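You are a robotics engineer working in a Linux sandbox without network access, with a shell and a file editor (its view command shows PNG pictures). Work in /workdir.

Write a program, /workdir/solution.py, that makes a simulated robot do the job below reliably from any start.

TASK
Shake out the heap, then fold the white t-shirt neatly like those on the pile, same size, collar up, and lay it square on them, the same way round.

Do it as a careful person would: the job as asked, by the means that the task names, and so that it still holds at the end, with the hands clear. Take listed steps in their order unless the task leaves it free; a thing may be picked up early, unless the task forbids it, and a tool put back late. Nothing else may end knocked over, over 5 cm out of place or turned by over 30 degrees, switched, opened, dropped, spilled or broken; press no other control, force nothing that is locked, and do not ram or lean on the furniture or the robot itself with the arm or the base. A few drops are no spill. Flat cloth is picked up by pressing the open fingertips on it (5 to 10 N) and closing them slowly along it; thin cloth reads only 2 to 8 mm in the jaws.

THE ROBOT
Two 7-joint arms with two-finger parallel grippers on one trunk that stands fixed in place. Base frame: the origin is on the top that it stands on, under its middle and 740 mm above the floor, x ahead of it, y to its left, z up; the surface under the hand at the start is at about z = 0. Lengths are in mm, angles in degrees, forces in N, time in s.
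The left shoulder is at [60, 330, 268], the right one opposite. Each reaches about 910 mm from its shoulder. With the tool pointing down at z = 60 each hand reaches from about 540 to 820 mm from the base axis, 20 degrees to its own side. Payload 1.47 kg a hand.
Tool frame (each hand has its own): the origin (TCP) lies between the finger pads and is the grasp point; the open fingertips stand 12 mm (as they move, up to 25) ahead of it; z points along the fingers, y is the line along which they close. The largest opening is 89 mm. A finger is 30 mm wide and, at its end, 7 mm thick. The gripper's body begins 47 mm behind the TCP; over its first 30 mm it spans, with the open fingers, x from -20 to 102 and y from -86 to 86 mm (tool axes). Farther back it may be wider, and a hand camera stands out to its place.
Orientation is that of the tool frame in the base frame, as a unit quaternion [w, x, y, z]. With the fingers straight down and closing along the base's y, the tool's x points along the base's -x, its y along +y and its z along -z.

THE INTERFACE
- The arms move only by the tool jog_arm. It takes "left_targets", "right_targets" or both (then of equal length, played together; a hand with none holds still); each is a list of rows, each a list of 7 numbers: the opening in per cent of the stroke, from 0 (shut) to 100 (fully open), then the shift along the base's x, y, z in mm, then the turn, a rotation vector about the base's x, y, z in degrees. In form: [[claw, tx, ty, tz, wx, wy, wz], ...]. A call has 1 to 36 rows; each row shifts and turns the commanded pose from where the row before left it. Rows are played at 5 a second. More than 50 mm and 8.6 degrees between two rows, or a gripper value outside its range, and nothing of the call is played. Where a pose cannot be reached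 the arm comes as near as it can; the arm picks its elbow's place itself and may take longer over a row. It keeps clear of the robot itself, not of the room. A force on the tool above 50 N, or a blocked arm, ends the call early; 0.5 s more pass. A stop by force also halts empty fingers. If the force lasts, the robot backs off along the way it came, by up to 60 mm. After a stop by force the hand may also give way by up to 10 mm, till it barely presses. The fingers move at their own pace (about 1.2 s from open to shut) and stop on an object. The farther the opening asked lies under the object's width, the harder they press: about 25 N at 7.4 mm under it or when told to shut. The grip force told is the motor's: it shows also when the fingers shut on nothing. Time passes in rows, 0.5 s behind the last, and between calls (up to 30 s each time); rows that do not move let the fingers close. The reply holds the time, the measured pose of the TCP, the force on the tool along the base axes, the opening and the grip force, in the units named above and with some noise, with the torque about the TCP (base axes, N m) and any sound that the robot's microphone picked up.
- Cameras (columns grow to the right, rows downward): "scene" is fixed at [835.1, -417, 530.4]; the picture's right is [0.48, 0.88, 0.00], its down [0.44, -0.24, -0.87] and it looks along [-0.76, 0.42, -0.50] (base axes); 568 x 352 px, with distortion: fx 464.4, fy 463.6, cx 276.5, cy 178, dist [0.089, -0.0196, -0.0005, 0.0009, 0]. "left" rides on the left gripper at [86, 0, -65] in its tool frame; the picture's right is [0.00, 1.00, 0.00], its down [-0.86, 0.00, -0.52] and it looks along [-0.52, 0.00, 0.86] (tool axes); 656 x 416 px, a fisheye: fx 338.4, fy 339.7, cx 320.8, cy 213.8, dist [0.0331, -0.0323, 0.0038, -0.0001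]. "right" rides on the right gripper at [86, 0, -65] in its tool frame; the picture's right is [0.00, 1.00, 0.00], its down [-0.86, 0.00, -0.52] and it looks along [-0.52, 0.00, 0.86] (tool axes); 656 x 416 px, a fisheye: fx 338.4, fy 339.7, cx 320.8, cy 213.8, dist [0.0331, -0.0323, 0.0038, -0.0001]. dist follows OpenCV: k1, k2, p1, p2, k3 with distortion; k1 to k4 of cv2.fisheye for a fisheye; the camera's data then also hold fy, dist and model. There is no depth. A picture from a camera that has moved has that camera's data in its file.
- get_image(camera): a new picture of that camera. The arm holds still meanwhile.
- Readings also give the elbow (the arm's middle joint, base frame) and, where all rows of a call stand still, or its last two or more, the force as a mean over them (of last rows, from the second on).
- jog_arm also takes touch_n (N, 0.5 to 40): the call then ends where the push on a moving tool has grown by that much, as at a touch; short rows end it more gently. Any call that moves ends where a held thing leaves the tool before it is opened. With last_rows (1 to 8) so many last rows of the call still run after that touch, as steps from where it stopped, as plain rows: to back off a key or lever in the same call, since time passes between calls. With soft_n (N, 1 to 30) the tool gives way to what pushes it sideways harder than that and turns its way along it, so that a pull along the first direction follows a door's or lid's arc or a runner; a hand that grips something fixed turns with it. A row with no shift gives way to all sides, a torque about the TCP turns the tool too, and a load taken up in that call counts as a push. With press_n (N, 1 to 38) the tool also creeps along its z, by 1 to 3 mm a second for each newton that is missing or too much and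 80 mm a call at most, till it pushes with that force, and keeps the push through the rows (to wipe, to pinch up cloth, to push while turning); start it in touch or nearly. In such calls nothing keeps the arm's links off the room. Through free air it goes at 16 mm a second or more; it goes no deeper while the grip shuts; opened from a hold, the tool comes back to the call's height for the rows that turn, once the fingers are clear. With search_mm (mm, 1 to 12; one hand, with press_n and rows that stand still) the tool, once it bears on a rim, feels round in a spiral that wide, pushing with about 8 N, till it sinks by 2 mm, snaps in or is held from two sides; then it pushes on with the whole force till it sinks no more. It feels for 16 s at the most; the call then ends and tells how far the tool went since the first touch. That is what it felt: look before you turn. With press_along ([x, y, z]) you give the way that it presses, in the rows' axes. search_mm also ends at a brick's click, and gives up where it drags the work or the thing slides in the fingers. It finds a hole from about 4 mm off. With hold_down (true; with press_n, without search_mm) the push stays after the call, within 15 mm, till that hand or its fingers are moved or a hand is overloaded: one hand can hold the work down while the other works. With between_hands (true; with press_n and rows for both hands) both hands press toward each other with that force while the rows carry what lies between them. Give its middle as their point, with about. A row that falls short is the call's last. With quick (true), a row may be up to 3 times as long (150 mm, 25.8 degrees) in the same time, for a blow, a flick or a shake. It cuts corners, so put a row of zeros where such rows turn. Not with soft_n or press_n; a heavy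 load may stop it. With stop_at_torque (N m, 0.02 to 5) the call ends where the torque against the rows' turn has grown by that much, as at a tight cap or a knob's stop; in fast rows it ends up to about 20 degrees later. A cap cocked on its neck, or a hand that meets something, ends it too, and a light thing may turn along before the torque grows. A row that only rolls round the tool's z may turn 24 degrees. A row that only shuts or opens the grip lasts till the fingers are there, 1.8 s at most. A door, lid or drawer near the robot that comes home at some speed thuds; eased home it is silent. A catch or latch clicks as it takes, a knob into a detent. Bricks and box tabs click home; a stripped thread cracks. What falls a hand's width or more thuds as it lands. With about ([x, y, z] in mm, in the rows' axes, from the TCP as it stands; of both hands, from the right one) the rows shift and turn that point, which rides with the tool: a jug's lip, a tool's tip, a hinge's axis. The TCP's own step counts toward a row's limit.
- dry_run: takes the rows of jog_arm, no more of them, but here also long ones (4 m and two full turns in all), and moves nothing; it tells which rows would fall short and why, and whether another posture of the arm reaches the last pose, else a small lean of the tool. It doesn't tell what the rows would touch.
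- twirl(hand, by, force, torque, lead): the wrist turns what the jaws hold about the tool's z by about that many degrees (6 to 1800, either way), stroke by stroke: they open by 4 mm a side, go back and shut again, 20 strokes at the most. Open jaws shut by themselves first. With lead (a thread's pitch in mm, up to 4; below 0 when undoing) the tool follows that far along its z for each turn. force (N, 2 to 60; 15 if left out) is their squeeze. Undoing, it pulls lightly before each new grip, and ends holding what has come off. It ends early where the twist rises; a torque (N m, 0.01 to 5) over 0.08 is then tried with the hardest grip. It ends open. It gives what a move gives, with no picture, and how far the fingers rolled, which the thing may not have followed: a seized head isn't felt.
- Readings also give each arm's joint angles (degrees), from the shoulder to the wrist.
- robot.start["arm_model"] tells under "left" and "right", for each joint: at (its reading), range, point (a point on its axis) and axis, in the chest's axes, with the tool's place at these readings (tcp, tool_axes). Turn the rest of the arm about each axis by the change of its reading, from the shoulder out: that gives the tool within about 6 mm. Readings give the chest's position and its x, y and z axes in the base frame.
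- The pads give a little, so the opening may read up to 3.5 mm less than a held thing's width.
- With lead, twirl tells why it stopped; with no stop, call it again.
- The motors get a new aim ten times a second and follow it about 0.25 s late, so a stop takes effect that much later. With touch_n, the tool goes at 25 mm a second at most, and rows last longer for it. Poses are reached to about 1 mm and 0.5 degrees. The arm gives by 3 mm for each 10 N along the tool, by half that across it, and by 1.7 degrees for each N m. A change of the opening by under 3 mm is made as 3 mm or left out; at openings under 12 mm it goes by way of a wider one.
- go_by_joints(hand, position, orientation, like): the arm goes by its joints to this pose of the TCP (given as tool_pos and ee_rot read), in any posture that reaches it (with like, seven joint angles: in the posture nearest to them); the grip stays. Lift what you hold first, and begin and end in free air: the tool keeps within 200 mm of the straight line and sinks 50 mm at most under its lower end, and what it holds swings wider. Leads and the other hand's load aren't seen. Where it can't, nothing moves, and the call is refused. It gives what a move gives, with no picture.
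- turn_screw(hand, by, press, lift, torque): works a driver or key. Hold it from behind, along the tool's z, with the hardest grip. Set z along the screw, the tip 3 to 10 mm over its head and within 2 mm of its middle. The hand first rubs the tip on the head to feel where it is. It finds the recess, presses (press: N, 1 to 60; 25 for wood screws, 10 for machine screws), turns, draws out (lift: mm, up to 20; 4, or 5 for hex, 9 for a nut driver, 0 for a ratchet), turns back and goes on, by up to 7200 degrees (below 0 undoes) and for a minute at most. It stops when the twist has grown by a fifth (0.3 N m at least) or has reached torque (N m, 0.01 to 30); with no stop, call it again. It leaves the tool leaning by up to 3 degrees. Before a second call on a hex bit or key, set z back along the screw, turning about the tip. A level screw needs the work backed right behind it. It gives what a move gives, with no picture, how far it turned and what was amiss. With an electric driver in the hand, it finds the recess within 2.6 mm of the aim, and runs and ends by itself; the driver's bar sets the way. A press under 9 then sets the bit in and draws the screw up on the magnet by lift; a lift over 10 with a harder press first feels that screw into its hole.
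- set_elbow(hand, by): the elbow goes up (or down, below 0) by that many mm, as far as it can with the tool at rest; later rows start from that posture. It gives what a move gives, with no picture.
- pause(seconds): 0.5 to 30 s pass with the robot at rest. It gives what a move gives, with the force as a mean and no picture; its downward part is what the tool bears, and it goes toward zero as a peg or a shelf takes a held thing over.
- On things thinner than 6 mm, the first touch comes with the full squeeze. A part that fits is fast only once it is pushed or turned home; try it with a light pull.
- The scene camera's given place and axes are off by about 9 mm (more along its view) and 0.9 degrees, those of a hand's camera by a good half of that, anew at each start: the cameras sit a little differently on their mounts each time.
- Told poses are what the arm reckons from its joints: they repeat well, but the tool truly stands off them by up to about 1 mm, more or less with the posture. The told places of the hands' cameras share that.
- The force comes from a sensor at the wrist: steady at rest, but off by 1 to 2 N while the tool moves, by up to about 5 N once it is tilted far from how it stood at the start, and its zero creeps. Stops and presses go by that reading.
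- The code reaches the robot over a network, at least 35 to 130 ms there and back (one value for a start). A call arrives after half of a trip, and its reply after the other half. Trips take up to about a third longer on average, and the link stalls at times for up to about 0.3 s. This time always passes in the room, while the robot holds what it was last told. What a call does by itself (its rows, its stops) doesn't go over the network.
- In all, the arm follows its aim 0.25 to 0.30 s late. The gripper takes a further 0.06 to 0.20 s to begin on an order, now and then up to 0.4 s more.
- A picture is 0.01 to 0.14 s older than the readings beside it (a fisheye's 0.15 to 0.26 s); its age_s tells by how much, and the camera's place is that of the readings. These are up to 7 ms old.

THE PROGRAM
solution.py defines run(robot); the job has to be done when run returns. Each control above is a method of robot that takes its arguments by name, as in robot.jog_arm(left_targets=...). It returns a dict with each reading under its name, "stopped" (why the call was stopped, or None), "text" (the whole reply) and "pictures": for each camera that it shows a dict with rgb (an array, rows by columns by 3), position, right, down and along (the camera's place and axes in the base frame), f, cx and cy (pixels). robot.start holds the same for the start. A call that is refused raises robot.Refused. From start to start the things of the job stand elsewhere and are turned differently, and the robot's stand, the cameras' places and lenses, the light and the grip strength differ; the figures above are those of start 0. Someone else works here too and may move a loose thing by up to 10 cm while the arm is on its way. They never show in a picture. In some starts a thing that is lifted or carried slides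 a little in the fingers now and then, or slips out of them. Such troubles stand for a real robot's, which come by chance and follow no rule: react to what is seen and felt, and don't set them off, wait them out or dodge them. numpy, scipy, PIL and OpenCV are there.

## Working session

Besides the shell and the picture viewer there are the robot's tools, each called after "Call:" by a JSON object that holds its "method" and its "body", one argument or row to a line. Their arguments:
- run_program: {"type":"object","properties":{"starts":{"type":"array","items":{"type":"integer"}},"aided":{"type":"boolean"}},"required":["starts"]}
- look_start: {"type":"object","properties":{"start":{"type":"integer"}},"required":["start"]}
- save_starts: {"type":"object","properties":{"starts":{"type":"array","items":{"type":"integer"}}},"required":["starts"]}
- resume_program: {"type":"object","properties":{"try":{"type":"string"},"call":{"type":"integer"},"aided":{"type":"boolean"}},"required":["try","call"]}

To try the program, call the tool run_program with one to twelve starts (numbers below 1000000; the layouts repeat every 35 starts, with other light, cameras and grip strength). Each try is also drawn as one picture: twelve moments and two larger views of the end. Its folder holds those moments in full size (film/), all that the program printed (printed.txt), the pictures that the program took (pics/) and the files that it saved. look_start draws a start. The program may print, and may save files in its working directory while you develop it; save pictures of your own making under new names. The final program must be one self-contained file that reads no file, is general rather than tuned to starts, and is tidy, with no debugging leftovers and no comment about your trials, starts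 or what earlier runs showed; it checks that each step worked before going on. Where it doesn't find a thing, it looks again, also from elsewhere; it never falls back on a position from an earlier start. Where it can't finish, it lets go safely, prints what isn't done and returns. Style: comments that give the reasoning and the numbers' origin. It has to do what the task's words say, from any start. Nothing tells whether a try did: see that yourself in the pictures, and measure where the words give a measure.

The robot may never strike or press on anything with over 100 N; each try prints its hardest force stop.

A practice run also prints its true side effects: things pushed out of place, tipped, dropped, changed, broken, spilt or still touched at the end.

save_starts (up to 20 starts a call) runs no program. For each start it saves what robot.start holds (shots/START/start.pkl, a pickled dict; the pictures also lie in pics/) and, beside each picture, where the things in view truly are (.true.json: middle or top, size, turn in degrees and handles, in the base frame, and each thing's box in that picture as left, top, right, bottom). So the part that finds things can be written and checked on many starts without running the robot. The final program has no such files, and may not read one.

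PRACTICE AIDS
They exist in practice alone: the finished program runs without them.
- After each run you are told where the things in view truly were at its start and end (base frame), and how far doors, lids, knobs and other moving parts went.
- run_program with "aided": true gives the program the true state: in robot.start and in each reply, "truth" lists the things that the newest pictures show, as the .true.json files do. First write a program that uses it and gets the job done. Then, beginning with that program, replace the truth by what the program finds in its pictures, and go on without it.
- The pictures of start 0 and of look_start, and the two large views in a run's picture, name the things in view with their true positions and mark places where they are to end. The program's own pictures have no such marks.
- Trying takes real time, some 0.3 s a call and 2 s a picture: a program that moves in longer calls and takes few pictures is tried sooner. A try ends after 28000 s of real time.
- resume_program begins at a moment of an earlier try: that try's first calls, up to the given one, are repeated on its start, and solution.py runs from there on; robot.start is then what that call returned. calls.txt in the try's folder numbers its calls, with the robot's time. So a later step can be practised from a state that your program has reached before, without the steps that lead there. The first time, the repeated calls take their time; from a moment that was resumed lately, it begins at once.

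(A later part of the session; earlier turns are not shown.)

```bash
cd /workdir; cat src/45_plans.py
```

```text
# ---------------------------------------------------------------- planning
FINGER = 25.0           # the shut fingertips stand this far under the TCP
PINCH_HEIGHT = 42.0     # of the TCP over flat cloth, before it feels down to it
HOVER = 130.0           # of the TCP while an empty hand passes over cloth
SAFE_GAP = 5.0          # the balls are fuller than the links, so a small gap between them will do
LEAST_GAP = -3.0        # and where there is no other way, they may overlap by this much
AMPLE_GAP = 25.0        # more room than this is not sought
# The tilts that a hand may have while it pinches, and afterwards.
TILTS = [(0, 0), *((side * first, side * later) for side in (1, -1) for first, later in ((14, 14), (14, 28), (28, 28)))]

# A place to pinch: the direction along which the jaws close, the height of what the cloth
# lies on, by how many degrees the closing direction may be off, and by how many the hand
# leans so that the finger on that side is the lower one.
Spot = namedtuple("Spot", "point closing ground skews dip", defaults=(0.0, (0, -25, 25), 0))
# `over` and `start` hold a pose for each hand: before it goes down to the cloth, and after.
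# `swing` is the number of stops, from the fifth on, that have to be played in one row each.
Plan = namedtuple("Plan", "worth over start stops swing", defaults=(0,))


def rests(hand, room):
    """High poses out of the other arm's way, on several headings from the shoulder."""
    side = np.sign(SHOULDER[hand][1])
    poses = np.array([[*(SHOULDER[hand][:2] + 320 * way(side * a)), 520, 180 + side * a, *(5 * way(side * a))]
                      for a in (0, -15, 20, 45, -35, 70)])
    return poses[room_for(hand, poses, room)[0] > SAFE_GAP]


def detours(hand, begin, goal, room):
    """Poses by way of which a hand may go: on the straight line, and above or inward of its ends."""
    poses = [*np.linspace(begin, goal, 4)[1:3]]
    for pose in (begin, goal):
        poses += [[*pose[:2], max(pose[2], 330), *pose[3:]],
                  [*(pose[:2] + [400, 0]) / 2, max(pose[2], 200), pose[3], 0, 0]]
    poses = eased(hand, poses, room)
    return poses[room_for(hand, poses, room)[0] > 0]


def route(chains, angles, begin, goal, room, refused):
    """Moves by the joints, [(hand, pose)], that take the hands in turn from their poses to their
    goals, if need be by way of detours and rests. An A* search; gives None without a way."""
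    poses = {hand: [begin[hand], goal[hand], *rests(hand, room), *detours(hand, begin[hand], goal[hand], room)]
             for hand in HANDS}
    places = {hand: [angles[hand]] + [chains[hand].angles_for(pose) for pose in poses[hand][1:]] for hand in HANDS}
    there = {hand: np.abs(goal[hand] - begin[hand]).max() < 3 for hand in HANDS}

    def seconds(hand, a, b):
        return 0 if a == b or there[hand] and (a, b) == (0, 1) else 1 + np.abs(places[hand][a] - places[hand][b]).max() / 50

    @cache
    def swept(hand, a, b):
        track, posture = chains[hand].sweep(places[hand][a], places[hand][b])
        gaps, balls = room_for(hand, track, room, posture)
        # go_by_joints would seek another way if this one strayed 200 mm or sank by 50.
        strays = norm(track[:, :3] - np.linspace(track[0, :3], track[-1, :3], len(track)))
        lowest = min(track[0, 2], track[-1, 2])
        return np.minimum.reduce([gaps, 190 - strays, track[:, 2] - max(lowest - 45, min(lowest, HOVER) - 20)]), balls

    queue, seen = [(0, 0, (0, 0), ())], set()
    while queue:
        _, cost, state, moves = heappop(queue)
        if not any(seconds(hand, k, 1) for hand, k in zip(HANDS, state)):
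            return [(hand, poses[hand][k]) for hand, k in moves]
        if state not in seen:
            seen.add(state)
            for side, hand in enumerate(HANDS):
                standing = swept(OTHER[hand], state[1 - side], state[1 - side])[1][:1]
                for k in range(1, len(poses[hand])):
                    gaps, balls = swept(hand, state[side], k)
                    gaps = np.minimum(gaps, between(balls, standing))
                    lack = min(AMPLE_GAP, gaps[0], gaps[-1] if k == 1 else np.inf) - gaps.min()
                    ends = np.append(poses[hand][state[side]], poses[hand][k])
                    if gaps.min() > min(0, gaps[0]) - 12 and all(norm(ends - other) > 10 for other in refused):
                        after = (k, state[1]) if side == 0 else (state[0], k)
                        spent = cost + seconds(hand, state[side], k) + (max(lack, 0) / 8) ** 2
                        left = sum(seconds(other, j, 1) for other, j in zip(HANDS, after))
                        heappush(queue, (spent + left, spent, after, (*moves, (hand, k))))
    return None


def ways_for(hand, spot, path, aside, room, tilts, skews):
    """The ways in which a hand can pinch a spot and follow a path: costs and stops for each.

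    A hand may tilt about its line of closing, since both fingertips then still touch. A path's
    rows are poses, with the yaw counted from the pinch's, and the share of tilt and dip that stays."""
    options = np.reshape([(skew, *tilt, yaw) for skew in skews for tilt in tilts
                          for yaw in yaws_for(hand, spot.point, spot.closing + skew)], (-1, 4))
    rows = np.array([[*(spot.point + aside), spot.ground + HOVER, 0, 0, 0, 1],
                     [*spot.point, spot.ground + PINCH_HEIGHT, 0, 0, 0, 1], *path], float)
    skew, first, later, yaw = options.T[..., None]
    tilt, closing = np.where(np.arange(len(rows)) < 2, first, later), spot.closing + skew + rows[:, 3]
    stops = np.repeat(rows[None, :, :6], len(options), 0)
    stops[..., 3] += yaw
    stops[..., 4:] += rows[:, 6:] * (tilt[..., None] * way(closing + 90) - spot.dip * way(closing))
    costs = np.abs(options - [0, 0, 0, 180 + heading(hand, spot.point)]) @ [0.3, 0, 0.4, 0.02]
    costs += np.maximum(np.abs(first[:, 0]) - 14, 0)        # more tilted, only a corner of each finger takes cloth
    clear = room_for(hand, stops[:, 1], room)[0] > LEAST_GAP
    wanted, costs = stops[clear], costs[clear]
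    stops = eased(hand, wanted, room)
    stops[:, 1] = wanted[:, 1]
    # Any other lean twists the cloth in the fingers.
    costs += 0.15 * norm(stops - wanted).max(1) + 0.3 * np.maximum(norm(stops[..., 4:]).max(1) - 35, 0)
    for pose in room.shunned:
        costs += 20 * (norm(stops - pose).min(1) < 20)
    return costs, stops


def plan_for(tasks, room):
    """The best plan for {hand: (spot, path)}, or None. A hand without a task gets out of the way."""
    count = 2 + len(next(iter(tasks.values()))[1])
    rows = np.linspace(0, count - 1, 4 * count - 3)
    blend = np.maximum(0, 1 - np.abs(rows[:, None] - np.arange(count)))     # from stops to rows
    best = None
    for plain in (True, False):         # upright hands first; most often they will do
        ways = []
        for hand in HANDS:
            if hand in tasks:
                spot, path = tasks[hand]
                # go_by_joints does not take the hands as near to each other as rows do.
                aside = spot.point - np.mean([other.point for other, _ in tasks.values()], 0)
                aside = 15 * unit(aside) * (norm(aside) < 120)
                costs, stops = ways_for(hand, spot, path, aside, room, *((TILTS[:1], (0,)) if plain else (TILTS, spot.skews)))
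            else:
                stops = np.repeat(rests(hand, room)[:, None], count, 1)
                costs = 0.1 * np.arange(len(stops))
            gaps, balls = room_for(hand, blend @ stops, room)
            gaps = gaps.min(1) if hand in tasks else np.full(len(stops), AMPLE_GAP)
            clear = gaps > LEAST_GAP
            ways.append((costs[clear], stops[clear], gaps[clear], balls[clear].astype(np.float32)))
            if not clear.any():
                break
        else:
            costs, stops, gaps, balls = zip(*ways)
            gap = np.minimum(between(balls[0][:, None], balls[1][None]).min(-1) - 4, np.minimum.outer(*gaps))
            worth = np.interp(gap, [LEAST_GAP, SAFE_GAP, AMPLE_GAP], [-20, SAFE_GAP, AMPLE_GAP], -np.inf) - np.add.outer(*costs)
            chosen = np.unravel_index(worth.argmax(), worth.shape)
            if worth[chosen] > (best.worth if best else -np.inf):
                poses = {hand: options[k] for hand, options, k in zip(HANDS, stops, chosen)}
                best = Plan(worth[chosen], {hand: poses[hand][0] for hand in HANDS},
                            {hand: poses[hand][1] for hand in tasks},
                            [{hand: poses[hand][k] for hand in tasks} for k in range(2, count)])
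        if best and best.worth > 10:
            break
    return best


def best_of(plans):
    return max((plan for plan in plans if plan), key=lambda plan: plan.worth, default=None)


def last_direction(plan):
    return angle_of(sum(plan.stops[-1][hand] - plan.stops[-3][hand] for hand in plan.start))


def costing(plan, cost):
    return plan and plan._replace(worth=plan.worth - cost)


def best_laying(frames, planner, count=6):
    """Weighs room for the cloth against room for the arms; gives (plan, frame) or None."""
    tried = ((spare, planner(frame), frame) for spare, frame in frames)
    found = list(islice((item for item in tried if item[1]), count))
    return max(found, key=lambda item: 0.5 * min(item[0], 25) + item[1].worth)[1:] if found else None


def oblong(half_width, near, far):
    return [(half_width, -near), (half_width, -far), (-half_width, -far), (-half_width, -near)]


def layings(pinched, lying, hanging, room):
    """Where cloth may be laid, the roomiest first: [(room in mm, frame)].

    A frame's origin is where the hands end and its v the way they drag. In it are given the
    points to be pinched next, the cloth's outline, and where it hangs before it touches."""
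    origins = GRID[::8, ::8][room.workable[::8, ::8] > -10]
    # Points so close together that no corner of the pile fits between them.
    lying = [*np.concatenate([np.linspace(a, b, int(norm(b - a) / 50) + 1, endpoint=False)
                              for a, b in zip(np.array(lying), np.roll(lying, 1, 0))]), np.mean(lying, 0)]
    found = []
    for angle in range(0, 360, 10):
        turned = Frame([0, 0], angle)
        spare = np.min([weight * sample(layer, origins[:, None] + turned.at(*np.transpose(points))).min(1)
                        for layer, points, weight in ((room.workable, pinched, 1), (room.free, lying, 1),
                                                      (room.airy, hanging, 2))], 0)
        chosen = []
        for k in np.argsort(-spare)[:150]:
            if spare[k] > -25 and len(chosen) < 6 and all(norm(origins[k] - origins[j]) > 30 for j in chosen):
                chosen.append(k)
        found += [(spare[k], Frame(origins[k], angle)) for k in chosen]
    return sorted(found, key=lambda item: -item[0])


def descent(hang, run_up=50.0):
    """(v, height) of the hands that lay hanging cloth down, ending at v = 0.

    Going forward as far as down lays the cloth without slack. The start is flatter, so that
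    the lower end is already dragged as it touches and cannot tuck under."""
    top = hang + FINGER
    return [(-hang - run_up, top + 10 + run_up / 2), (-hang + 60, top - 45), (-0.45 * hang, 0.47 * hang + FINGER),
            (-45, 65), (0, FINGER + 6)]


HEM_SPAN = 2 * HALF_BODY - 32       # between the hands, when they hold the hem's corners
HEM_OUT = 24.0  # the hem comes to lie this far beyond where the hands end
LIFTED = 3      # so many stops of a laying bring the cloth to where it hangs ready


def lifting(begin, frame, hang, ground=0.0):
    """(point, share of the turn, height) of the stops that lift cloth from a ground this high
    and lay it along a frame."""
    (first, top), *down = descent(hang)
    ready = frame.at(0, first)
    return [(begin, 0, ground + 150), ((begin + ready) / 2, 0.5, max(0.8 * top, min(top, 330))), (ready, 1, top),
            *((frame.at(0, v), 1, height) for v, height in down)]


def two_handed(spots, frame, side, stages, room):
    """Takes two spots, the left hand's first, and ends with that hand on this side of the frame.

    The hands turn with the line between them, so nothing twists. A stage is (that line's middle,
    share of the turn, height, its length, how far the hands lean ahead, share of their tilt)."""
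    # The arms cannot cross, so the line from the right hand to the left one stays within
    # 125 degrees of +y.
    before, after = (wrap(angle - 90) for angle in (angle_of(spots[0].point - spots[1].point), frame.angle + 90 * side))
    if max(abs(before), abs(after)) > 125:
        return None
    turn = after - before
    return plan_for({hand: (spot, [[*(middle + half * span * way(90 + before + share * turn)), height, share * turn,
                                    *(-lean * frame.along), tilt] for middle, share, height, span, lean, tilt in stages])
                     for hand, spot, half in zip(HANDS, spots, (0.5, -0.5))}, room)


def laying_plan(spots, span, hang, frame, room, sides=(1, -1)):
    """Lifts the cloth by two spots, stretches it to a span and lays it along a frame."""
    left, right = (spot.point for spot in spots)
    stages = lifting((left + right) / 2, frame, hang)
    stages = [(middle, share, height, apart, 0, 1 - share)
              for part, apart in ((stages[:LIFTED], min(norm(left - right), span)), (stages[LIFTED - 1:], span))
              for middle, share, height in part]
    return best_of(two_handed(spots, frame, side, stages, room) for side in sides)


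def dragging_plan(hand, spot, hang, frame, room):
    """Lifts the cloth by one spot and draws it out along the frame, the pinched tip ahead."""
    stages = lifting(spot.point, frame, hang, spot.ground)
    turn = wrap(frame.angle - spot.closing, 180)
    return plan_for({hand: (spot, [[*point, height, share * turn, 0, 0, 1 - share]
                                   for point, share, height in stages])}, room)


def turning_plan(spots, landings, room, lean=20):
    """Two hands turn an edge over, in an arc about the line midway to where it lands."""
    paths = []
    for spot, landing in zip(spots, landings):
        move = landing - spot.point
        paths.append([[*(spot.point + share * move), FINGER + 8 + rise * norm(move) / 2, 0,
                       *(-tilt * lean * unit(move)), 1]
                      for share, rise, tilt in ((0.03, 0.2, 0), (0.2, 0.6, 0), (0.5, 0.8, 0.3),
                                                (0.8, 0.5, 0.7), (1, 0.06, 1))])
    return best_of(plan_for(dict(zip(hands, zip(spots, paths))), room) for hands in (HANDS, HANDS[::-1]))


def flap_plan(shirt, side, places, folds, room):
    """Folds one side in. `places` are the (|u|, v) to pinch, `folds` the |u| of the fold there."""
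    return turning_plan([Spot(shirt.at(side * u, v), shirt.angle + 90) for u, v in places],
                        [shirt.at(side * (2 * fold - u), v) for (u, v), fold in zip(places, folds)], room)


def halving_plan(shirt, places, reach, room):
    """Folds the hem's half over. `places` are the (u, v) to pinch; they land at `reach` - v, and a
    little farther apart, so that the hem does not sag."""
    return turning_plan([Spot(shirt.at(u, v), shirt.angle + 180, 0, (0, -20, 20), 10) for u, v in places],
                        [shirt.at(u + 4 * np.sign(u), reach - v) for u, v in places], room)


def ease_of_folding(shirt, room):
    """The worth of the hardest of the steps that follow, for a shirt that lies in this frame."""
    def plans():
        yield halving_plan(shirt, [(-83, 7), (83, 7)], SHIRT_LENGTH + OVERSHOOT, room)
        for side in (1, -1):
            yield flap_plan(shirt, side, [(200, 360), (HALF_BODY - 8, 20)], (107, 116), room)
        yield best_rolling(Packet(Frame(shirt.at(0, 360), shirt.angle), length=246, reach=260), room)

    worths = [plan.worth for plan in takewhile(bool, plans())]
    return min(worths) if len(worths) == 4 else -np.inf


def folding_places(room):
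    """Where the shirt can be laid out by its hem and then be folded, the best first:
    [(worth, frame of that laying, the sides of it on which the left hand can be)]."""
    places = []
    pinched = [(side * u, -v) for side in (1, -1) for u, v in ((HALF_BODY - 8, 20), (200, 360))]
    for spare, frame in layings(np.add(pinched, [0, HEM_OUT]), SHIRT * [1, -1] + [0, HEM_OUT], curtain(SHIRT_LENGTH), room):
        if sum(frame.angle == other.angle for _, other, _ in places) < 2 and len(places) < 24:
            corners = hem_at(frame)
            sides = [side for side in (1, -1)
                     if laying_plan(corners[::side], HEM_SPAN, SHIRT_LENGTH, frame, room, [side])]
            ease = ease_of_folding(Frame(frame.at(0, HEM_OUT), frame.angle + 180), room) if sides else -np.inf
            if ease > -np.inf:
                # The hem may come to lie 15 mm farther out, and have to be taken up again there.
                cramped = not hand_orders(hem_at(frame, HEM_OUT + 15), room)
                places.append((ease + 0.4 * min(spare, 25) - 20 * cramped, frame, sides))
    return sorted(places, key=lambda place: -place[0])


def hem_at(frame, out=HEM_OUT / 2):
    """The spots at the hem's corners, once the hem is laid in this frame."""
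    return [Spot(frame.at(side * HEM_SPAN / 2, out), frame.angle) for side in (1, -1)]


def curtain(hang):
    """Where the shirt hangs between two hands before it is laid."""
    return [(u, descent(hang)[0][0]) for u in np.linspace(-170, 170, 5)]


def hand_orders(spots, room):
    """The orders (left, right) in which the two hands can take two spots."""
    return [pair for pair in (spots, spots[::-1])
            if plan_for({hand: (spot, []) for hand, spot in zip(HANDS, pair)}, room)]


def same_face_side(pair, body):
    """The side of a laying's frame on which the left hand keeps the same face up.

    `body` is the direction in which the cloth now extends from the pair of spots."""
    return int(np.sign(wrap(body - angle_of(pair[0].point - pair[1].point))))


def hem_laying(spots, body, turn_over, places, room):
    """The best (plan, frame, whether it turns the shirt over) that lays the shirt out for folding.

    `turn_over` is true, false, or None if it may be either."""
    found = []
    pairs = hand_orders(spots, room)
    for worth, frame, sides in places:
        for pair, side in product(pairs, sides):
            turns = side != same_face_side(pair, body)
            plan = turn_over in (None, turns) and laying_plan(pair, HEM_SPAN, SHIRT_LENGTH, frame, room, [side])
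            if plan:
                found.append((worth + 0.3 * plan.worth, (plan, frame, turns)))
        if len(found) > 2:
            break
    return max(found, key=lambda item: item[0])[1] if found else None


def hem_shifting(spots, body, turn_over, places, room):
    """Like hem_laying, but a laying of the lower part only, from which hem_laying can go on.

    As the arms cannot cross, turning the shirt over mostly needs the hands to swap corners."""
    hang = 280      # enough for the hem to be recognized again
    pairs = hand_orders(spots, room)
    frames = layings([(-160, 0), (160, 0)], oblong(170, 100, 220), curtain(hang), room)
    for _, frame in sorted(frames, key=lambda item: abs(wrap(item[1].angle - 90, 180)) + 0.2 * abs(item[1].origin[1])
                           - min(item[0], 30))[:60]:
        for pair, side in product(pairs, (1, -1)):
            plan = laying_plan(pair, HEM_SPAN, hang, frame, room, [side])
            turns = side != same_face_side(pair, body)
            left_to_turn = None if turn_over is None else turn_over != turns
            if plan and hem_laying(hem_at(frame), frame.angle + 180, left_to_turn, places, room):
                return plan, frame, turns
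    return None


# The shirt once it is folded: its frame (at its middle, v toward the collar), its size, the v of
# the inner fingers that take its open end, and how wide (mm) the jaws are open for that. The
# sizes given here serve for plans made ahead.
Packet = namedtuple("Packet", "frame width length reach holds gape", defaults=(206.0, 236.0, 250.0, (62.0, 62.0), 60.0))
OVERSHOOT = 12.0     # the hem is laid this far beyond the collar; rolling over takes it back
GRIP_IN = 18.0      # from a side of the folded shirt to the middle of the fingers at its corner
# Hanging, the folded shirt curves so that its fold lands 40 mm beyond the hands. These strokes,
# one a row, match its period of 0.8 s and swing the fold out to 100 mm.
UNSWUNG, SWING = 40, (35, 70, 35, 0)


def corners_of(packet):
    return packet.frame.at(np.array([-1, 1, 1, -1]) * packet.width / 2, np.array([-1, -1, 1, 1]) * packet.length / 2)


def rolling_plan(packet, back, room):
    """Turns the folded shirt over by its fold: drags it back this far, then leads the fold over
    the open end. Gives the plan and the shirt afterwards.

    The open end just brushes the table as it flips. With more of it lying there, that would
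    be tucked under; hanging free, the folded-in sides would open."""
    frame, fold = packet.frame, 13 - packet.length / 2
    spots = [Spot(frame.at(side * (packet.width / 2 - GRIP_IN), fold), frame.angle + 180, 6, (0, -12, 12), 10) for side in (1, -1)]
    high = packet.reach
    arc = [(back - 30, 80, 0), (0, high - 80, 0), (100, high - 30, 5), (170, high - 15, 15), (240, high - 30, 20),
           (high + 120, 90, 25), (high + 170, 41, 25)]
    arc = [(v - back, height, lean) for v, height, lean in arc]
    rolled = Packet(Frame(frame.at(0, fold + arc[-1][0] - 95), frame.angle + 180))
    if sample(room.free, [*corners_of(rolled), *(corners_of(packet)[:2] - back * frame.along)]).min() < 0:
        return None, rolled
    paths = [[[*(spot.point + v * frame.along), height, 0, *(-lean * frame.along), 1] for v, height, lean in arc]
             for spot in spots]
    return best_of(plan_for(dict(zip(hands, zip(spots, paths))), room) for hands in (HANDS, HANDS[::-1])), rolled


def best_rolling(packet, room):
    """The roll that does best, counting the way to the pile from where it ends."""
    plans = []
    for back in (210, 290, 140):
        plan, rolled = rolling_plan(packet, back, room)
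        if plan and all(plan.worth > other.worth for other in plans):
            onward = stacking_plan(rolled, room) or staging_plan(rolled, room, 6)[0]
            plans += [plan._replace(worth=min(plan.worth, onward.worth))] if onward else []
    return best_of(plans)


def carrying_plan(packet, goal, room, onto=0.0, throw=15):
    """Lifts the folded shirt by the corners of its open end and lays it in another frame.

    So both ends of each folded-in side are held, and it hangs as a closed pouch. The outer
    fingers dip to the table, or they would pass over the lowest layers. The hands stay `throw`
    short of where the fold is to lie."""
    frame, half = packet.frame, packet.width / 2 - GRIP_IN
    points = frame.at([half, -half], np.array(packet.holds) + packet.gape / 2)
    ground = PILE_TOP * (sample(room.off_pile, points).min() < 10)
    spots = [Spot(point, frame.angle, ground + 6, (0, -10, 10), 4 if ground else 12) for point in points]
    hang = packet.length / 2 + np.mean(packet.holds)
    span, top = norm(points[0] - points[1]) + 2, hang + 40
    # (distance from the fold, height, lean). Going down, the hands keep the shirt taut, and at
    # last they tip back, so that the collar does not curl under.
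    laying = [(throw, top, 0), *((throw + stroke, top, 0) for stroke in SWING if throw > UNSWUNG),
              (max(throw, 0.37 * hang), hang - 40, 0), (max(throw + 30, 0.68 * hang), hang - 70, 0),
              (hang - 22, 60, -10), (hang - 2, 28, -25), (hang, 8, -30)]
    laying = [(goal.at(0, out - packet.length / 2 - 3), 1, onto + FINGER + height, span, tipped, 1)
              for out, height, tipped in laying]
    begin, high = points.mean(0) - 15 * frame.along, max(ground, onto) + FINGER + top - 20
    # The way bows out round the nearer shoulder; close to that, its elbow would go far back.
    shoulder = SHOULDER[room.pile.hand][:2]
    (near, first), (far, last) = ((norm(end - shoulder), angle_of(end - shoulder)) for end in (begin, laying[0][0]))
    stages = [(shoulder + (near + share * (far - near)) * way(first + share * (last - first)), share, high, span, 0, 1)
              for share in (0, 1 / 3, 2 / 3)] + laying
    askew = Frame(goal.origin, goal.angle + angle_of(points[0] - points[1]) - frame.angle - 90)    # as the corners are
    plan = best_of(two_handed(spots[::side], askew, side, stages, room) for side in (1, -1))
    return plan and plan._replace(swing=len(SWING) + 2 if throw > UNSWUNG else 0)


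def stations(room):
    """Where the folded shirt may be put down on its way, about as the pile lies; the best first."""
    outline = corners_of(Packet(Frame([0, -90], 90)))
    frames = layings(outline[2:], outline, [(0, -200)], room)
    frames.sort(key=lambda item: 0.3 * abs(wrap(item[1].angle - room.pile.frame.angle))
                + 0.05 * abs(item[1].origin[1]) - min(item[0], 50))
    chosen = {}
    for _, frame in frames:     # one for each direction
        chosen.setdefault(frame.angle, Frame(frame.at(0, -90), frame.angle))
    return list(chosen.values())


def landings(room):
    """The best ways to lay the shirt on the pile: [(cost, frame, throw)].

    Where the farther hand barely reaches, the shirt is swung out and laid a little nearer to it."""
    pile, far = room.pile.frame, SHOULDER[OTHER[room.pile.hand]][:2]
    options = [(1.5 * shift + cost, Frame(pile.origin + shift * unit(far - pile.origin), pile.angle), throw)
               for shift, (throw, cost) in product((0, 6, 12), ((15, 0), (38, 4), (65, 10), (90, 16), (110, 26)))]
    # Nearly level, a hand reaches 920 mm at the most.
    options = [(cost, frame, throw) for cost, frame, throw in sorted(options, key=lambda option: option[0])
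               if norm(frame.at([-85, 85], throw - 118) - far).min() < 920]
    for start in room.stations[:8]:
        found = []
        for option in options:
            if all(option[0] < AMPLE_GAP - 20 - worth for worth, _ in found) or len(found) < 3:
                plan = carrying_plan(Packet(start), option[1], room, PILE_TOP + 10, option[2])
                found += [(plan.worth - option[0], option)] if plan else []
        if found:
            return [option for _, option in sorted(found, key=lambda item: -item[0])[:3]]
    return []


def stacking_plan(packet, room):
    return best_of(costing(carrying_plan(packet, frame, room, PILE_TOP + 10, throw), cost - room.landings[0][0])
                   for cost, frame, throw in room.landings)


def staging_plan(packet, room, tries=40):
    """Carries the shirt to a place on the table from which it gets to the pile; that second pinch
    counts as much as no room at all for an arm."""
    for frame in room.stations[:tries]:
        plan = carrying_plan(packet, frame, room)
        onward = plan and stacking_plan(Packet(frame), room)
        if onward:
            return plan._replace(worth=min(plan.worth, onward.worth) - AMPLE_GAP), frame
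    return None, None
```

```bash
cd /workdir; cat src/40_model.py src/50_arms.py
```

```text
# ---------------------------------------------------------------- the arms, as a model
# A pose is [x, y, z, yaw, lean_x, lean_y]. At yaw 0 the jaws close along y and the camera
# sits on the -x side; the lean tips the fingers toward +x and +y by so many degrees.
# The hand leans about its fingertips, so x, y, z is the TCP's place only while it is upright.

SHOULDER = {"left": np.array([60.0, 330.0, 268.0]), "right": np.array([60.0, -330.0, 268.0])}
# Link lengths from robot.start["arm_model"]: shoulder to elbow, elbow to wrist, and from
# the wrist along and across the tool to the TCP. The wrist's roll axis stands 12.7 degrees
# off the line from the elbow.
UPPER_ARM, FOREARM, TOOL_ALONG, TOOL_ACROSS, FOREARM_KINK = 297.7, 351.2, 247.0, 76.0, 12.7
TIPS = 22.0                     # from the TCP to where the fingertips hold cloth
WRIST_RANGE = (148.0, 636.0)    # from the shoulder; the joints end at about 130 and 649
ROLL_RANGE = 160.0              # the last joint ends at 175
MAST_RADIUS = 40.0              # the post between the arms
# Balls that cover an arm. Those of the two long links are given along the link and toward
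# the outside of the elbow's bend, those of the hand in the tool's axes; the last is the radius.
UPPER_BALLS = np.array([[100, 18, 62], [205, 37, 52], [UPPER_ARM, 0, 62]])
FOREARM_BALLS = np.array([[70, 55, 50], [165, 42, 48], [260, 20, 48], [FOREARM, 0, 54]])
HAND_BALLS = np.array([[0, 0, -247, 50], [0, 0, -190, 46], [0, 0, -140, 46],    # flange, force sensor
                       [0, 36, -85, 42], [0, -36, -85, 42], [90, 0, -78, 36],   # body, camera
                       [0, 18, -5, 24], [0, -18, -5, 24]], float)               # half-open fingers
BALL_RADII = np.concatenate([balls[:, -1] for balls in (UPPER_BALLS, FOREARM_BALLS, HAND_BALLS)])
ARM_BALLS = len(UPPER_BALLS) + len(FOREARM_BALLS)
# How far apart the balls of the two arms must stay; the robot keeps wider of an upper arm.
BALLS_APART = np.add.outer(*[BALL_RADII + 30 * (np.arange(len(BALL_RADII)) < 2)] * 2)


def rotation(pose):
    pose = np.asarray(pose, float)
    zero = np.zeros_like(pose[..., 0])
    lean = Rotation.from_rotvec(np.stack([pose[..., 5], -pose[..., 4], zero], -1), degrees=True)
    yaw = Rotation.from_rotvec(np.stack([zero, zero, pose[..., 3]], -1), degrees=True)
    return lean * yaw * Rotation.from_quat([0, 1, 0, 0])


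def tcp_at(poses):
    return poses[..., :3] - TIPS * (rotation(poses).apply([0, 0, 1]) + [0, 0, 1])


def heading(hand, point):
    return angle_of(np.asarray(point)[..., :2] - SHOULDER[hand][:2])


def pose_of(hand, place, turned):
    """The inverse of `rotation`, for a TCP at this place."""
    tool = turned.apply([0, 0, 1])
    lean = unit(tool[:2]) * np.degrees(np.arccos(np.clip(-tool[2], -1, 1)))
    yaw = -angle_of((rotation([0, 0, 0, 0, *lean]).inv() * turned).apply([1, 0, 0]))
    middle = heading(hand, place - TOOL_ALONG * tool) + 180
    return np.array([*(place + TIPS * (tool + [0, 0, 1])), middle + wrap(yaw - middle), *lean])


def turn_between(first, second, axis):
    return np.degrees(np.arctan2(np.sum(np.cross(first, second) * axis, 1), np.sum(first * second, 1)))


def elbow_up(hand, poses):
    """Elbow and wrist for each pose when the elbow is at its highest, and the reach to spare."""
    camera_side, _, tool = rotation(poses).as_matrix().transpose(2, 0, 1)
    flange = tcp_at(poses) - TOOL_ALONG * tool - SHOULDER[hand]
    out = unit(flange * [1, 1, 0])
    side = np.cross(out, [0, 0, 1])
    across = unit(np.cross(side, tool))
    for _ in range(2):          # the wrist's offset turns with the forearm, so go round twice
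        wrist = flange - TOOL_ACROSS * across
        span, along = norm(wrist), unit(wrist)
        foot = np.clip((span ** 2 + UPPER_ARM ** 2 - FOREARM ** 2) / (2 * span), -UPPER_ARM, UPPER_ARM)
        rise = np.sqrt(UPPER_ARM ** 2 - foot ** 2)
        elbow = foot[:, None] * along + rise[:, None] * unit(np.cross(side, along))
        forearm = unit(wrist - elbow)
        roll_axis = forearm - np.tan(np.radians(FOREARM_KINK)) * np.cross(side, forearm)
        across = unit(unit(roll_axis - np.sum(roll_axis * tool, 1)[:, None] * tool) + 0.5 * across)
    roll = poses[:, 3] - 180 - angle_of(out)
    roll += wrap(turn_between(camera_side, across, tool) - roll)
    # The joints spin where the wrist is straight, or right over the shoulder.
    spare = np.minimum.reduce([span - WRIST_RANGE[0], WRIST_RANGE[1] - span, 3 * (ROLL_RANGE - np.abs(roll)),
                               3 * (turn_between(tool, roll_axis, side) - 12), np.sum(wrist * out, 1) - 80])
    return elbow + SHOULDER[hand], wrist + SHOULDER[hand], spare


def arm_balls(hand, poses, elbow, wrist):
    upper, fore = unit(elbow - SHOULDER[hand]), unit(wrist - elbow)
    hinge = unit(np.cross(upper, fore))
    return np.concatenate([
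        SHOULDER[hand] + UPPER_BALLS[:, :2] @ np.stack([upper, np.cross(upper, hinge)], 1),
        elbow[:, None] + FOREARM_BALLS[:, :2] @ np.stack([fore, np.cross(fore, hinge)], 1),
        tcp_at(poses)[:, None] + HAND_BALLS[:, :3] @ rotation(poses).inv().as_matrix()], 1)


def room_for(hand, poses, room, posture=None):
    """For each pose, the least gap (mm) of one arm to its own limits, the robot's fixed parts
    and the room; and its balls. The posture is (elbows, wrists, reach to spare)."""
    shape, poses = poses.shape[:-1], poses.reshape(-1, 6)
    elbow, wrist, spare = posture or elbow_up(hand, poses)
    balls = arm_balls(hand, poses, elbow, wrist)
    flat, height = balls[..., :2], balls[..., 2]
    gaps = [norm(flat) - MAST_RADIUS, room.gap(flat, height), room.over_pile(flat, height)]
    # The columns that carry the arms, with the margins that the robot itself keeps from them.
    own = np.hypot(norm(flat - SHOULDER[hand][:2]), np.maximum(height - SHOULDER[hand][2], 0)) - 68
    own[:, :ARM_BALLS] = np.inf         # the arm grows out of this one
    other = np.hypot(norm(flat - SHOULDER[OTHER[hand]][:2]), np.maximum(height - 380, 0))
    gaps += [own, other - np.interp(height, [100, 220], [68, 108])]
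    gap = (np.minimum.reduce(gaps) - BALL_RADII).min(1)
    over_table = (height - BALL_RADII)[:, :-2].min(1)
    gap = np.minimum.reduce([gap, spare + 7, over_table])
    return gap.reshape(shape), balls.reshape(*shape, len(BALL_RADII), 3)


def between(left, right):
    """The gap between two arms, given as their balls."""
    squares = ((left ** 2).sum(-1)[..., None] + (right ** 2).sum(-1)[..., None, :]
               - 2 * left @ np.swapaxes(right, -1, -2))
    return (np.sqrt(np.maximum(squares, 0)) - BALLS_APART).min((-2, -1))


def clearance(tracks, room, postures=None):
    """The least gap at each row of the hands' tracks; a track of one pose is a hand at rest."""
    gaps, balls = zip(*(room_for(hand, tracks[hand], room, postures and postures[hand]) for hand in HANDS))
    return np.minimum.reduce([between(*balls)] + [gap for gap in gaps if len(gap) > 1])


def eased(hand, poses, room):
    """The poses, leaning toward or away from the shoulder as little as gives the arm room."""
    eased_poses = np.array(poses, float)
    poses = eased_poses.reshape(-1, 6)
    tight = room_for(hand, poses, room)[0] < 20
    if tight.any():
        extra = np.arange(-54, 85, 6.0)
        tried = np.repeat(poses[tight, None], len(extra), 1)
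        tried[..., 4:] += extra[:, None] * way(heading(hand, tried))
        worth = np.minimum(room_for(hand, tried, room)[0], 20) - 0.3 * np.abs(extra)
        poses[tight] = tried[np.arange(len(tried)), worth.argmax(1)]
    return eased_poses


def yaws_for(hand, point, closing):
    """The hand's yaws that close the jaws along this direction."""
    middle = heading(hand, point) + 180
    off = wrap(closing - 90 - middle, 180)
    return [middle + k for k in (off, off - np.copysign(180, off)) if abs(k) < ROLL_RANGE]


def tracks_through(start, stops, step=46.0):
    """Rows for both hands from their start poses through the stops ({hand: pose} each)."""
    now = {hand: np.array(start[hand], float) for hand in HANDS}
    tracks = {hand: [now[hand]] for hand in HANDS}
    moved = {hand for stop in stops for hand in stop}
    for stop in stops:
        change = {hand: np.asarray(stop.get(hand, now[hand]), float) - now[hand] for hand in moved}
        # a row may shift by 50 mm and turn by 8.6 degrees, a quick one by three times that
        count = max(max(norm(d[:3]) / step, norm(d[3:]) / (7.5 if step < 50 else 24)) for d in change.values())
        count = max(1, int(np.ceil(count)))
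        for hand, d in change.items():
            tracks[hand] += [now[hand] + d * k / count for k in range(1, count + 1)]
            now[hand] = now[hand] + d
    return {hand: np.array(track) for hand, track in tracks.items()}


class Chain:
    """An arm's seven joints. It follows rows with the least motion of the joints, whereby its
    elbow strays from the highest place, which the plans assume."""

    def __init__(self, hand, model):
        self.hand, chest = hand, SHOULDER[hand] * [0, 0, 1]
        self.at, self.limits = np.array(model["at"], float), np.array(model["range"], float)
        self.points, self.axes = model["point"] + chest, unit(np.array(model["axis"], float))
        self.tcp, self.tool = model["tcp"] + chest, np.transpose(model["tool_axes"])

    def placed(self, angles):
        """The joints' points and axes, the TCP and the tool's axes at these joint angles."""
        turn, shift, points, axes = np.eye(3), np.zeros(3), [], []
        for point, axis, angle in zip(self.points, self.axes, np.radians(angles - self.at)):
            points.append(turn @ point + shift)
            axes.append(turn @ axis)
            turn = turn @ cv2.Rodrigues(axis * angle)[0]
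            shift = points[-1] - turn @ point
        return np.array(points), np.array(axes), turn @ self.tcp + shift, turn @ self.tool

    def toward(self, angles, pose, rounds=3, used=np.ones((7, 1))):
        """The nearest joint angles that reach a pose (Gauss-Newton; a radian counts as 200 mm)."""
        place, goal = tcp_at(pose), rotation(pose).as_matrix()
        for _ in range(rounds):
            points, axes, tcp, tool = self.placed(angles)
            error = np.append(place - tcp, 200 * cv2.Rodrigues(goal @ tool.T)[0])
            effect = used * np.hstack([np.cross(axes, tcp - points), 200 * axes])
            change = np.degrees(effect @ np.linalg.solve(effect.T @ effect + 100 * np.eye(6), error))
            angles = angles + change * 20 / max(20, np.abs(change).max())
        return angles

    def posture(self, series):
        """The elbows, wrists and room to the joints' ends for a series of joint angles.

        A third joint at 35 degrees counts as no room left, since from there on it strays fast."""
        points = np.array([self.placed(angles)[0] for angles in series])
        to_end = np.minimum(series - self.limits[:, 0], self.limits[:, 1] - series).min(1)
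        return points[:, 3], points[:, 5], np.minimum(3 * (to_end - 4), np.maximum(35 - np.abs(series[:, 2]), -10))

    def follow(self, angles, track):
        """The postures along a track of rows."""
        return self.posture(np.array(list(accumulate(track, self.toward, initial=angles))[1:]))

    def sweep(self, begin, end):
        """The poses and postures on the way from one set of joint angles to another."""
        series = np.linspace(begin, end, 3 + int(np.abs((end - begin)[:6]).max() / 7 + abs(end[6] - begin[6]) / 30))
        poses = [pose_of(self.hand, tcp, Rotation.from_matrix(tool)) for *_, tcp, tool in map(self.placed, series)]
        return np.array(poses), self.posture(series)

    def angles_for(self, pose, third=0.0):
        """The joint angles for a pose, given the third; with none, the elbow is at its highest."""
        out, mirror = heading(self.hand, pose), np.sign(SHOULDER[self.hand][1])
        guess = np.array([-mirror * out, -20, third, 110, 0, 70, mirror * (pose[3] - 180 - out)])
        return self.toward(guess, pose, 15, 1 - np.eye(7)[:, [2]])


# ---------------------------------------------------------------- moving
VIEW = {"left": np.array([340.0, 190, 630, 180, 28, 0]), "right": np.array([340.0, -190, 630, 180, 28, 0])}
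STILL = [0.0] * 6
STROKE = 89.0       # mm between the open fingers
FREE_AIR = 55.0     # a TCP this high has its fingertips over spread cloth


class Arms:
    """Plays planned poses as rows and keeps the newest readings."""

    def __init__(self, robot):
        self.robot, self.reading, self.room = robot, dict(robot.start), None
        self.claw = {hand: 100.0 for hand in HANDS}
        self.chains = {hand: Chain(hand, robot.start["arm_model"][hand]) for hand in HANDS}

    def call(self, control, **arguments):
        reply = getattr(self.robot, control)(**arguments)
        self.reading.update(reply)
        return reply

    def pose(self, hand):
        return pose_of(hand, np.array(self.reading[hand + "_tool_pos"], float),
                       Rotation.from_quat(np.roll(self.reading[hand + "_ee_rot"], -1)))

    def poses(self):
        return {hand: self.pose(hand) for hand in HANDS}

    def angles(self, hand):
        return np.array(self.reading[hand + "_joint angles"], float)

    def force(self, hand):
        return np.array(self.reading[hand + "_contact_force"], float)

    def width(self, hand):
        return self.reading[hand + "_width"]

    def holds(self, hand, least=1.0):
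        """Pinched cloth reads 2 to 8 mm, a bunch of it a little more."""
        return self.claw[hand] == 0 and least < self.width(hand) < 20

    def picture(self, hand):
        return self.call("get_image", camera=hand)["pictures"][hand]

    def jog(self, steps, **options):
        """Plays {hand: rows without the claw}."""
        for first in range(0, len(next(iter(steps.values()))), 36):
            targets = {hand + "_targets": [[float(k) for k in (self.claw[hand], *row)]
                                           for row in rows[first:first + 36]]
                       for hand, rows in steps.items()}
            reply = self.call("jog_arm", **targets, **options)
            if "left the tool" in (reply["stopped"] or ""):
                raise Slipped("the shirt slipped out of a hand")
            if reply["stopped"] or "out of reach" in reply["text"]:
                raise Trouble(f"a move ended early ({reply['stopped'] or 'out of reach'})")

    def set_claws(self, hands, claw, **options):
        self.claw.update({hand: claw for hand in hands})
        self.jog({hand: [STILL] for hand in hands}, **options)

    def move(self, stops, step=46.0):
        """Goes through the stops by rows, halting to reset the elbows before they stray into anything.

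        That takes free air, so the way back up from a low end is looked at as well."""
        moving, start, least, quick = list(stops[-1]), self.poses(), 0, step > 50
        rows = len(tracks_through(start, stops, step)[moving[0]]) - 1
        back_up = {hand: eased(hand, [*pose[:2], max(pose[2], HOVER), *pose[3:]], self.room) for hand, pose in stops[-1].items()}
        tracks = tracks_through(start, [*stops, back_up], step)
        while rows:
            wanted = np.minimum(clearance(tracks, self.room), 15) - 10
            if least:
                self.reset_elbows(tracks, wanted)
            gaps = clearance(tracks, self.room, self.postures(tracks))
            tight = np.flatnonzero(gaps < wanted)
            halts = [k for k in range(least, 1 if quick else rows) if all(tracks[hand][k, 2] > FREE_AIR for hand in moving)]
            count = max((k for k in halts if k < tight[0]), default=halts[0]) if halts and len(tight) else rows
            rows, least = rows - count, 2
            if gaps[:count + 1].min() < min(gaps[0], 0) - 20:
                raise Trouble("an arm would touch something")
            steps = {}
            for hand in moving:
                track, tracks[hand] = tracks[hand][:count + 1], tracks[hand][count:]
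                steps[hand] = [[*(tcp_at(b) - tcp_at(a)), *(rotation(b) * rotation(a).inv()).as_rotvec(degrees=True)]
                               for a, b in zip(track, track[1:])]
            self.jog(steps, quick=quick)

    def postures(self, tracks):
        return {hand: self.chains[hand].follow(self.angles(hand), tracks[hand]) for hand in HANDS}

    def reset_elbows(self, tracks, wanted):
        """Swings the elbows to where the coming rows, most of all the next ones, get the wanted gaps."""
        def lack(postures):
            return np.maximum(wanted - clearance(tracks, self.room, postures), 0) @ 0.85 ** np.arange(len(wanted))

        for hand in HANDS:
            chain, pose, postures = self.chains[hand], self.pose(hand), self.postures(tracks)
            lacks = {}
            for third in (0, -12, 12, -24, 24):
                angles = chain.angles_for(pose, third)
                swing, posture = chain.sweep(self.angles(hand), angles)
                lacks[third] = (lack({**postures, hand: chain.follow(angles, tracks[hand])})
                                - 2 * min(room_for(hand, swing, self.room, posture)[0].min(), 0))
            if pose[2] > FREE_AIR and min(lacks.values()) < 0.7 * lack(postures):
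                with suppress(self.robot.Refused):
                    self.go_by_joints(hand, pose, min(lacks, key=lacks.get))

    def go_by_joints(self, hand, pose, third=0.0):
        reply = self.call("go_by_joints", hand=hand, position=tcp_at(pose).tolist(),
                          orientation=np.roll(rotation(pose).as_quat(), 1).tolist(),
                          like=self.chains[hand].angles_for(pose, third).tolist())
        if reply["stopped"]:
            raise Trouble(f"a move ended early ({reply['stopped']})")

    def travel(self, goal):
        """Takes the hands through free air to {hand: pose}, where their elbows are on top."""
        refused = []
        for attempt in range(6):
            moves = route(self.chains, {hand: self.angles(hand) for hand in HANDS}, self.poses(), goal,
                          self.room, refused)
            try:
                for hand, pose in moves or []:
                    self.go_by_joints(hand, pose)
                if moves is not None:
                    return
            except self.robot.Refused:
                refused.append(np.append(self.pose(hand), pose))
            if moves is None or attempt % 2:
                self.back_off()
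            if moves is None and attempt == 2:
                self.unwind()
        raise Trouble("no clear way for the arms")

    def unwind(self):
        """go_by_joints may end in another posture than was asked for, from which `route` finds
        no way. Such an arm is left to seek its own way to a rest."""
        for hand, pose in self.poses().items():
            if np.abs(self.angles(hand) - self.chains[hand].angles_for(pose)).max() > 20:
                with suppress(self.robot.Refused):
                    self.go_by_joints(hand, rests(hand, self.room)[0])

    def back_off(self):
        """Shifts each hand a little, level or upward, to where its arm has the most room."""
        shifts = np.array([[*(80 * way(a)), rise, 0, 0, 0] for a in range(0, 360, 30) for rise in (0, 60)])
        for hand in HANDS:
            poses = self.poses()
            ends = poses[hand] + shifts
            gaps = [clearance({**{other: pose[None] for other, pose in poses.items()},
                               hand: np.linspace(poses[hand], end, 4)}, self.room) for end in ends]
            best = np.argmax([gap[1:].min() + gap[-1] for gap in gaps])
            if gaps[best][0] < min(gaps[best][-1], 60):
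                with suppress(Trouble):
                    self.move([{hand: ends[best]}])

    def rise(self, hands):
        """Takes those of the hands that are low straight up, clear of the cloth."""
        low = {hand: pose for hand, pose in self.poses().items() if hand in hands and pose[2] < HOVER + 20}
        if low:
            self.move([{hand: eased(hand, [*pose[:2], max(pose[2] + 60, HOVER), *pose[3:]], self.room)
                        for hand, pose in low.items()}])

    def take_view_posture(self):
        """The arms start with the last joint at its end; this puts it in mid range."""
        for order in (HANDS, HANDS[::-1]):
            with suppress(self.robot.Refused):
                for hand in order:
                    self.go_by_joints(hand, VIEW[hand])
                return
        raise GiveUp("the arms cannot be raised for a look at the table")
```

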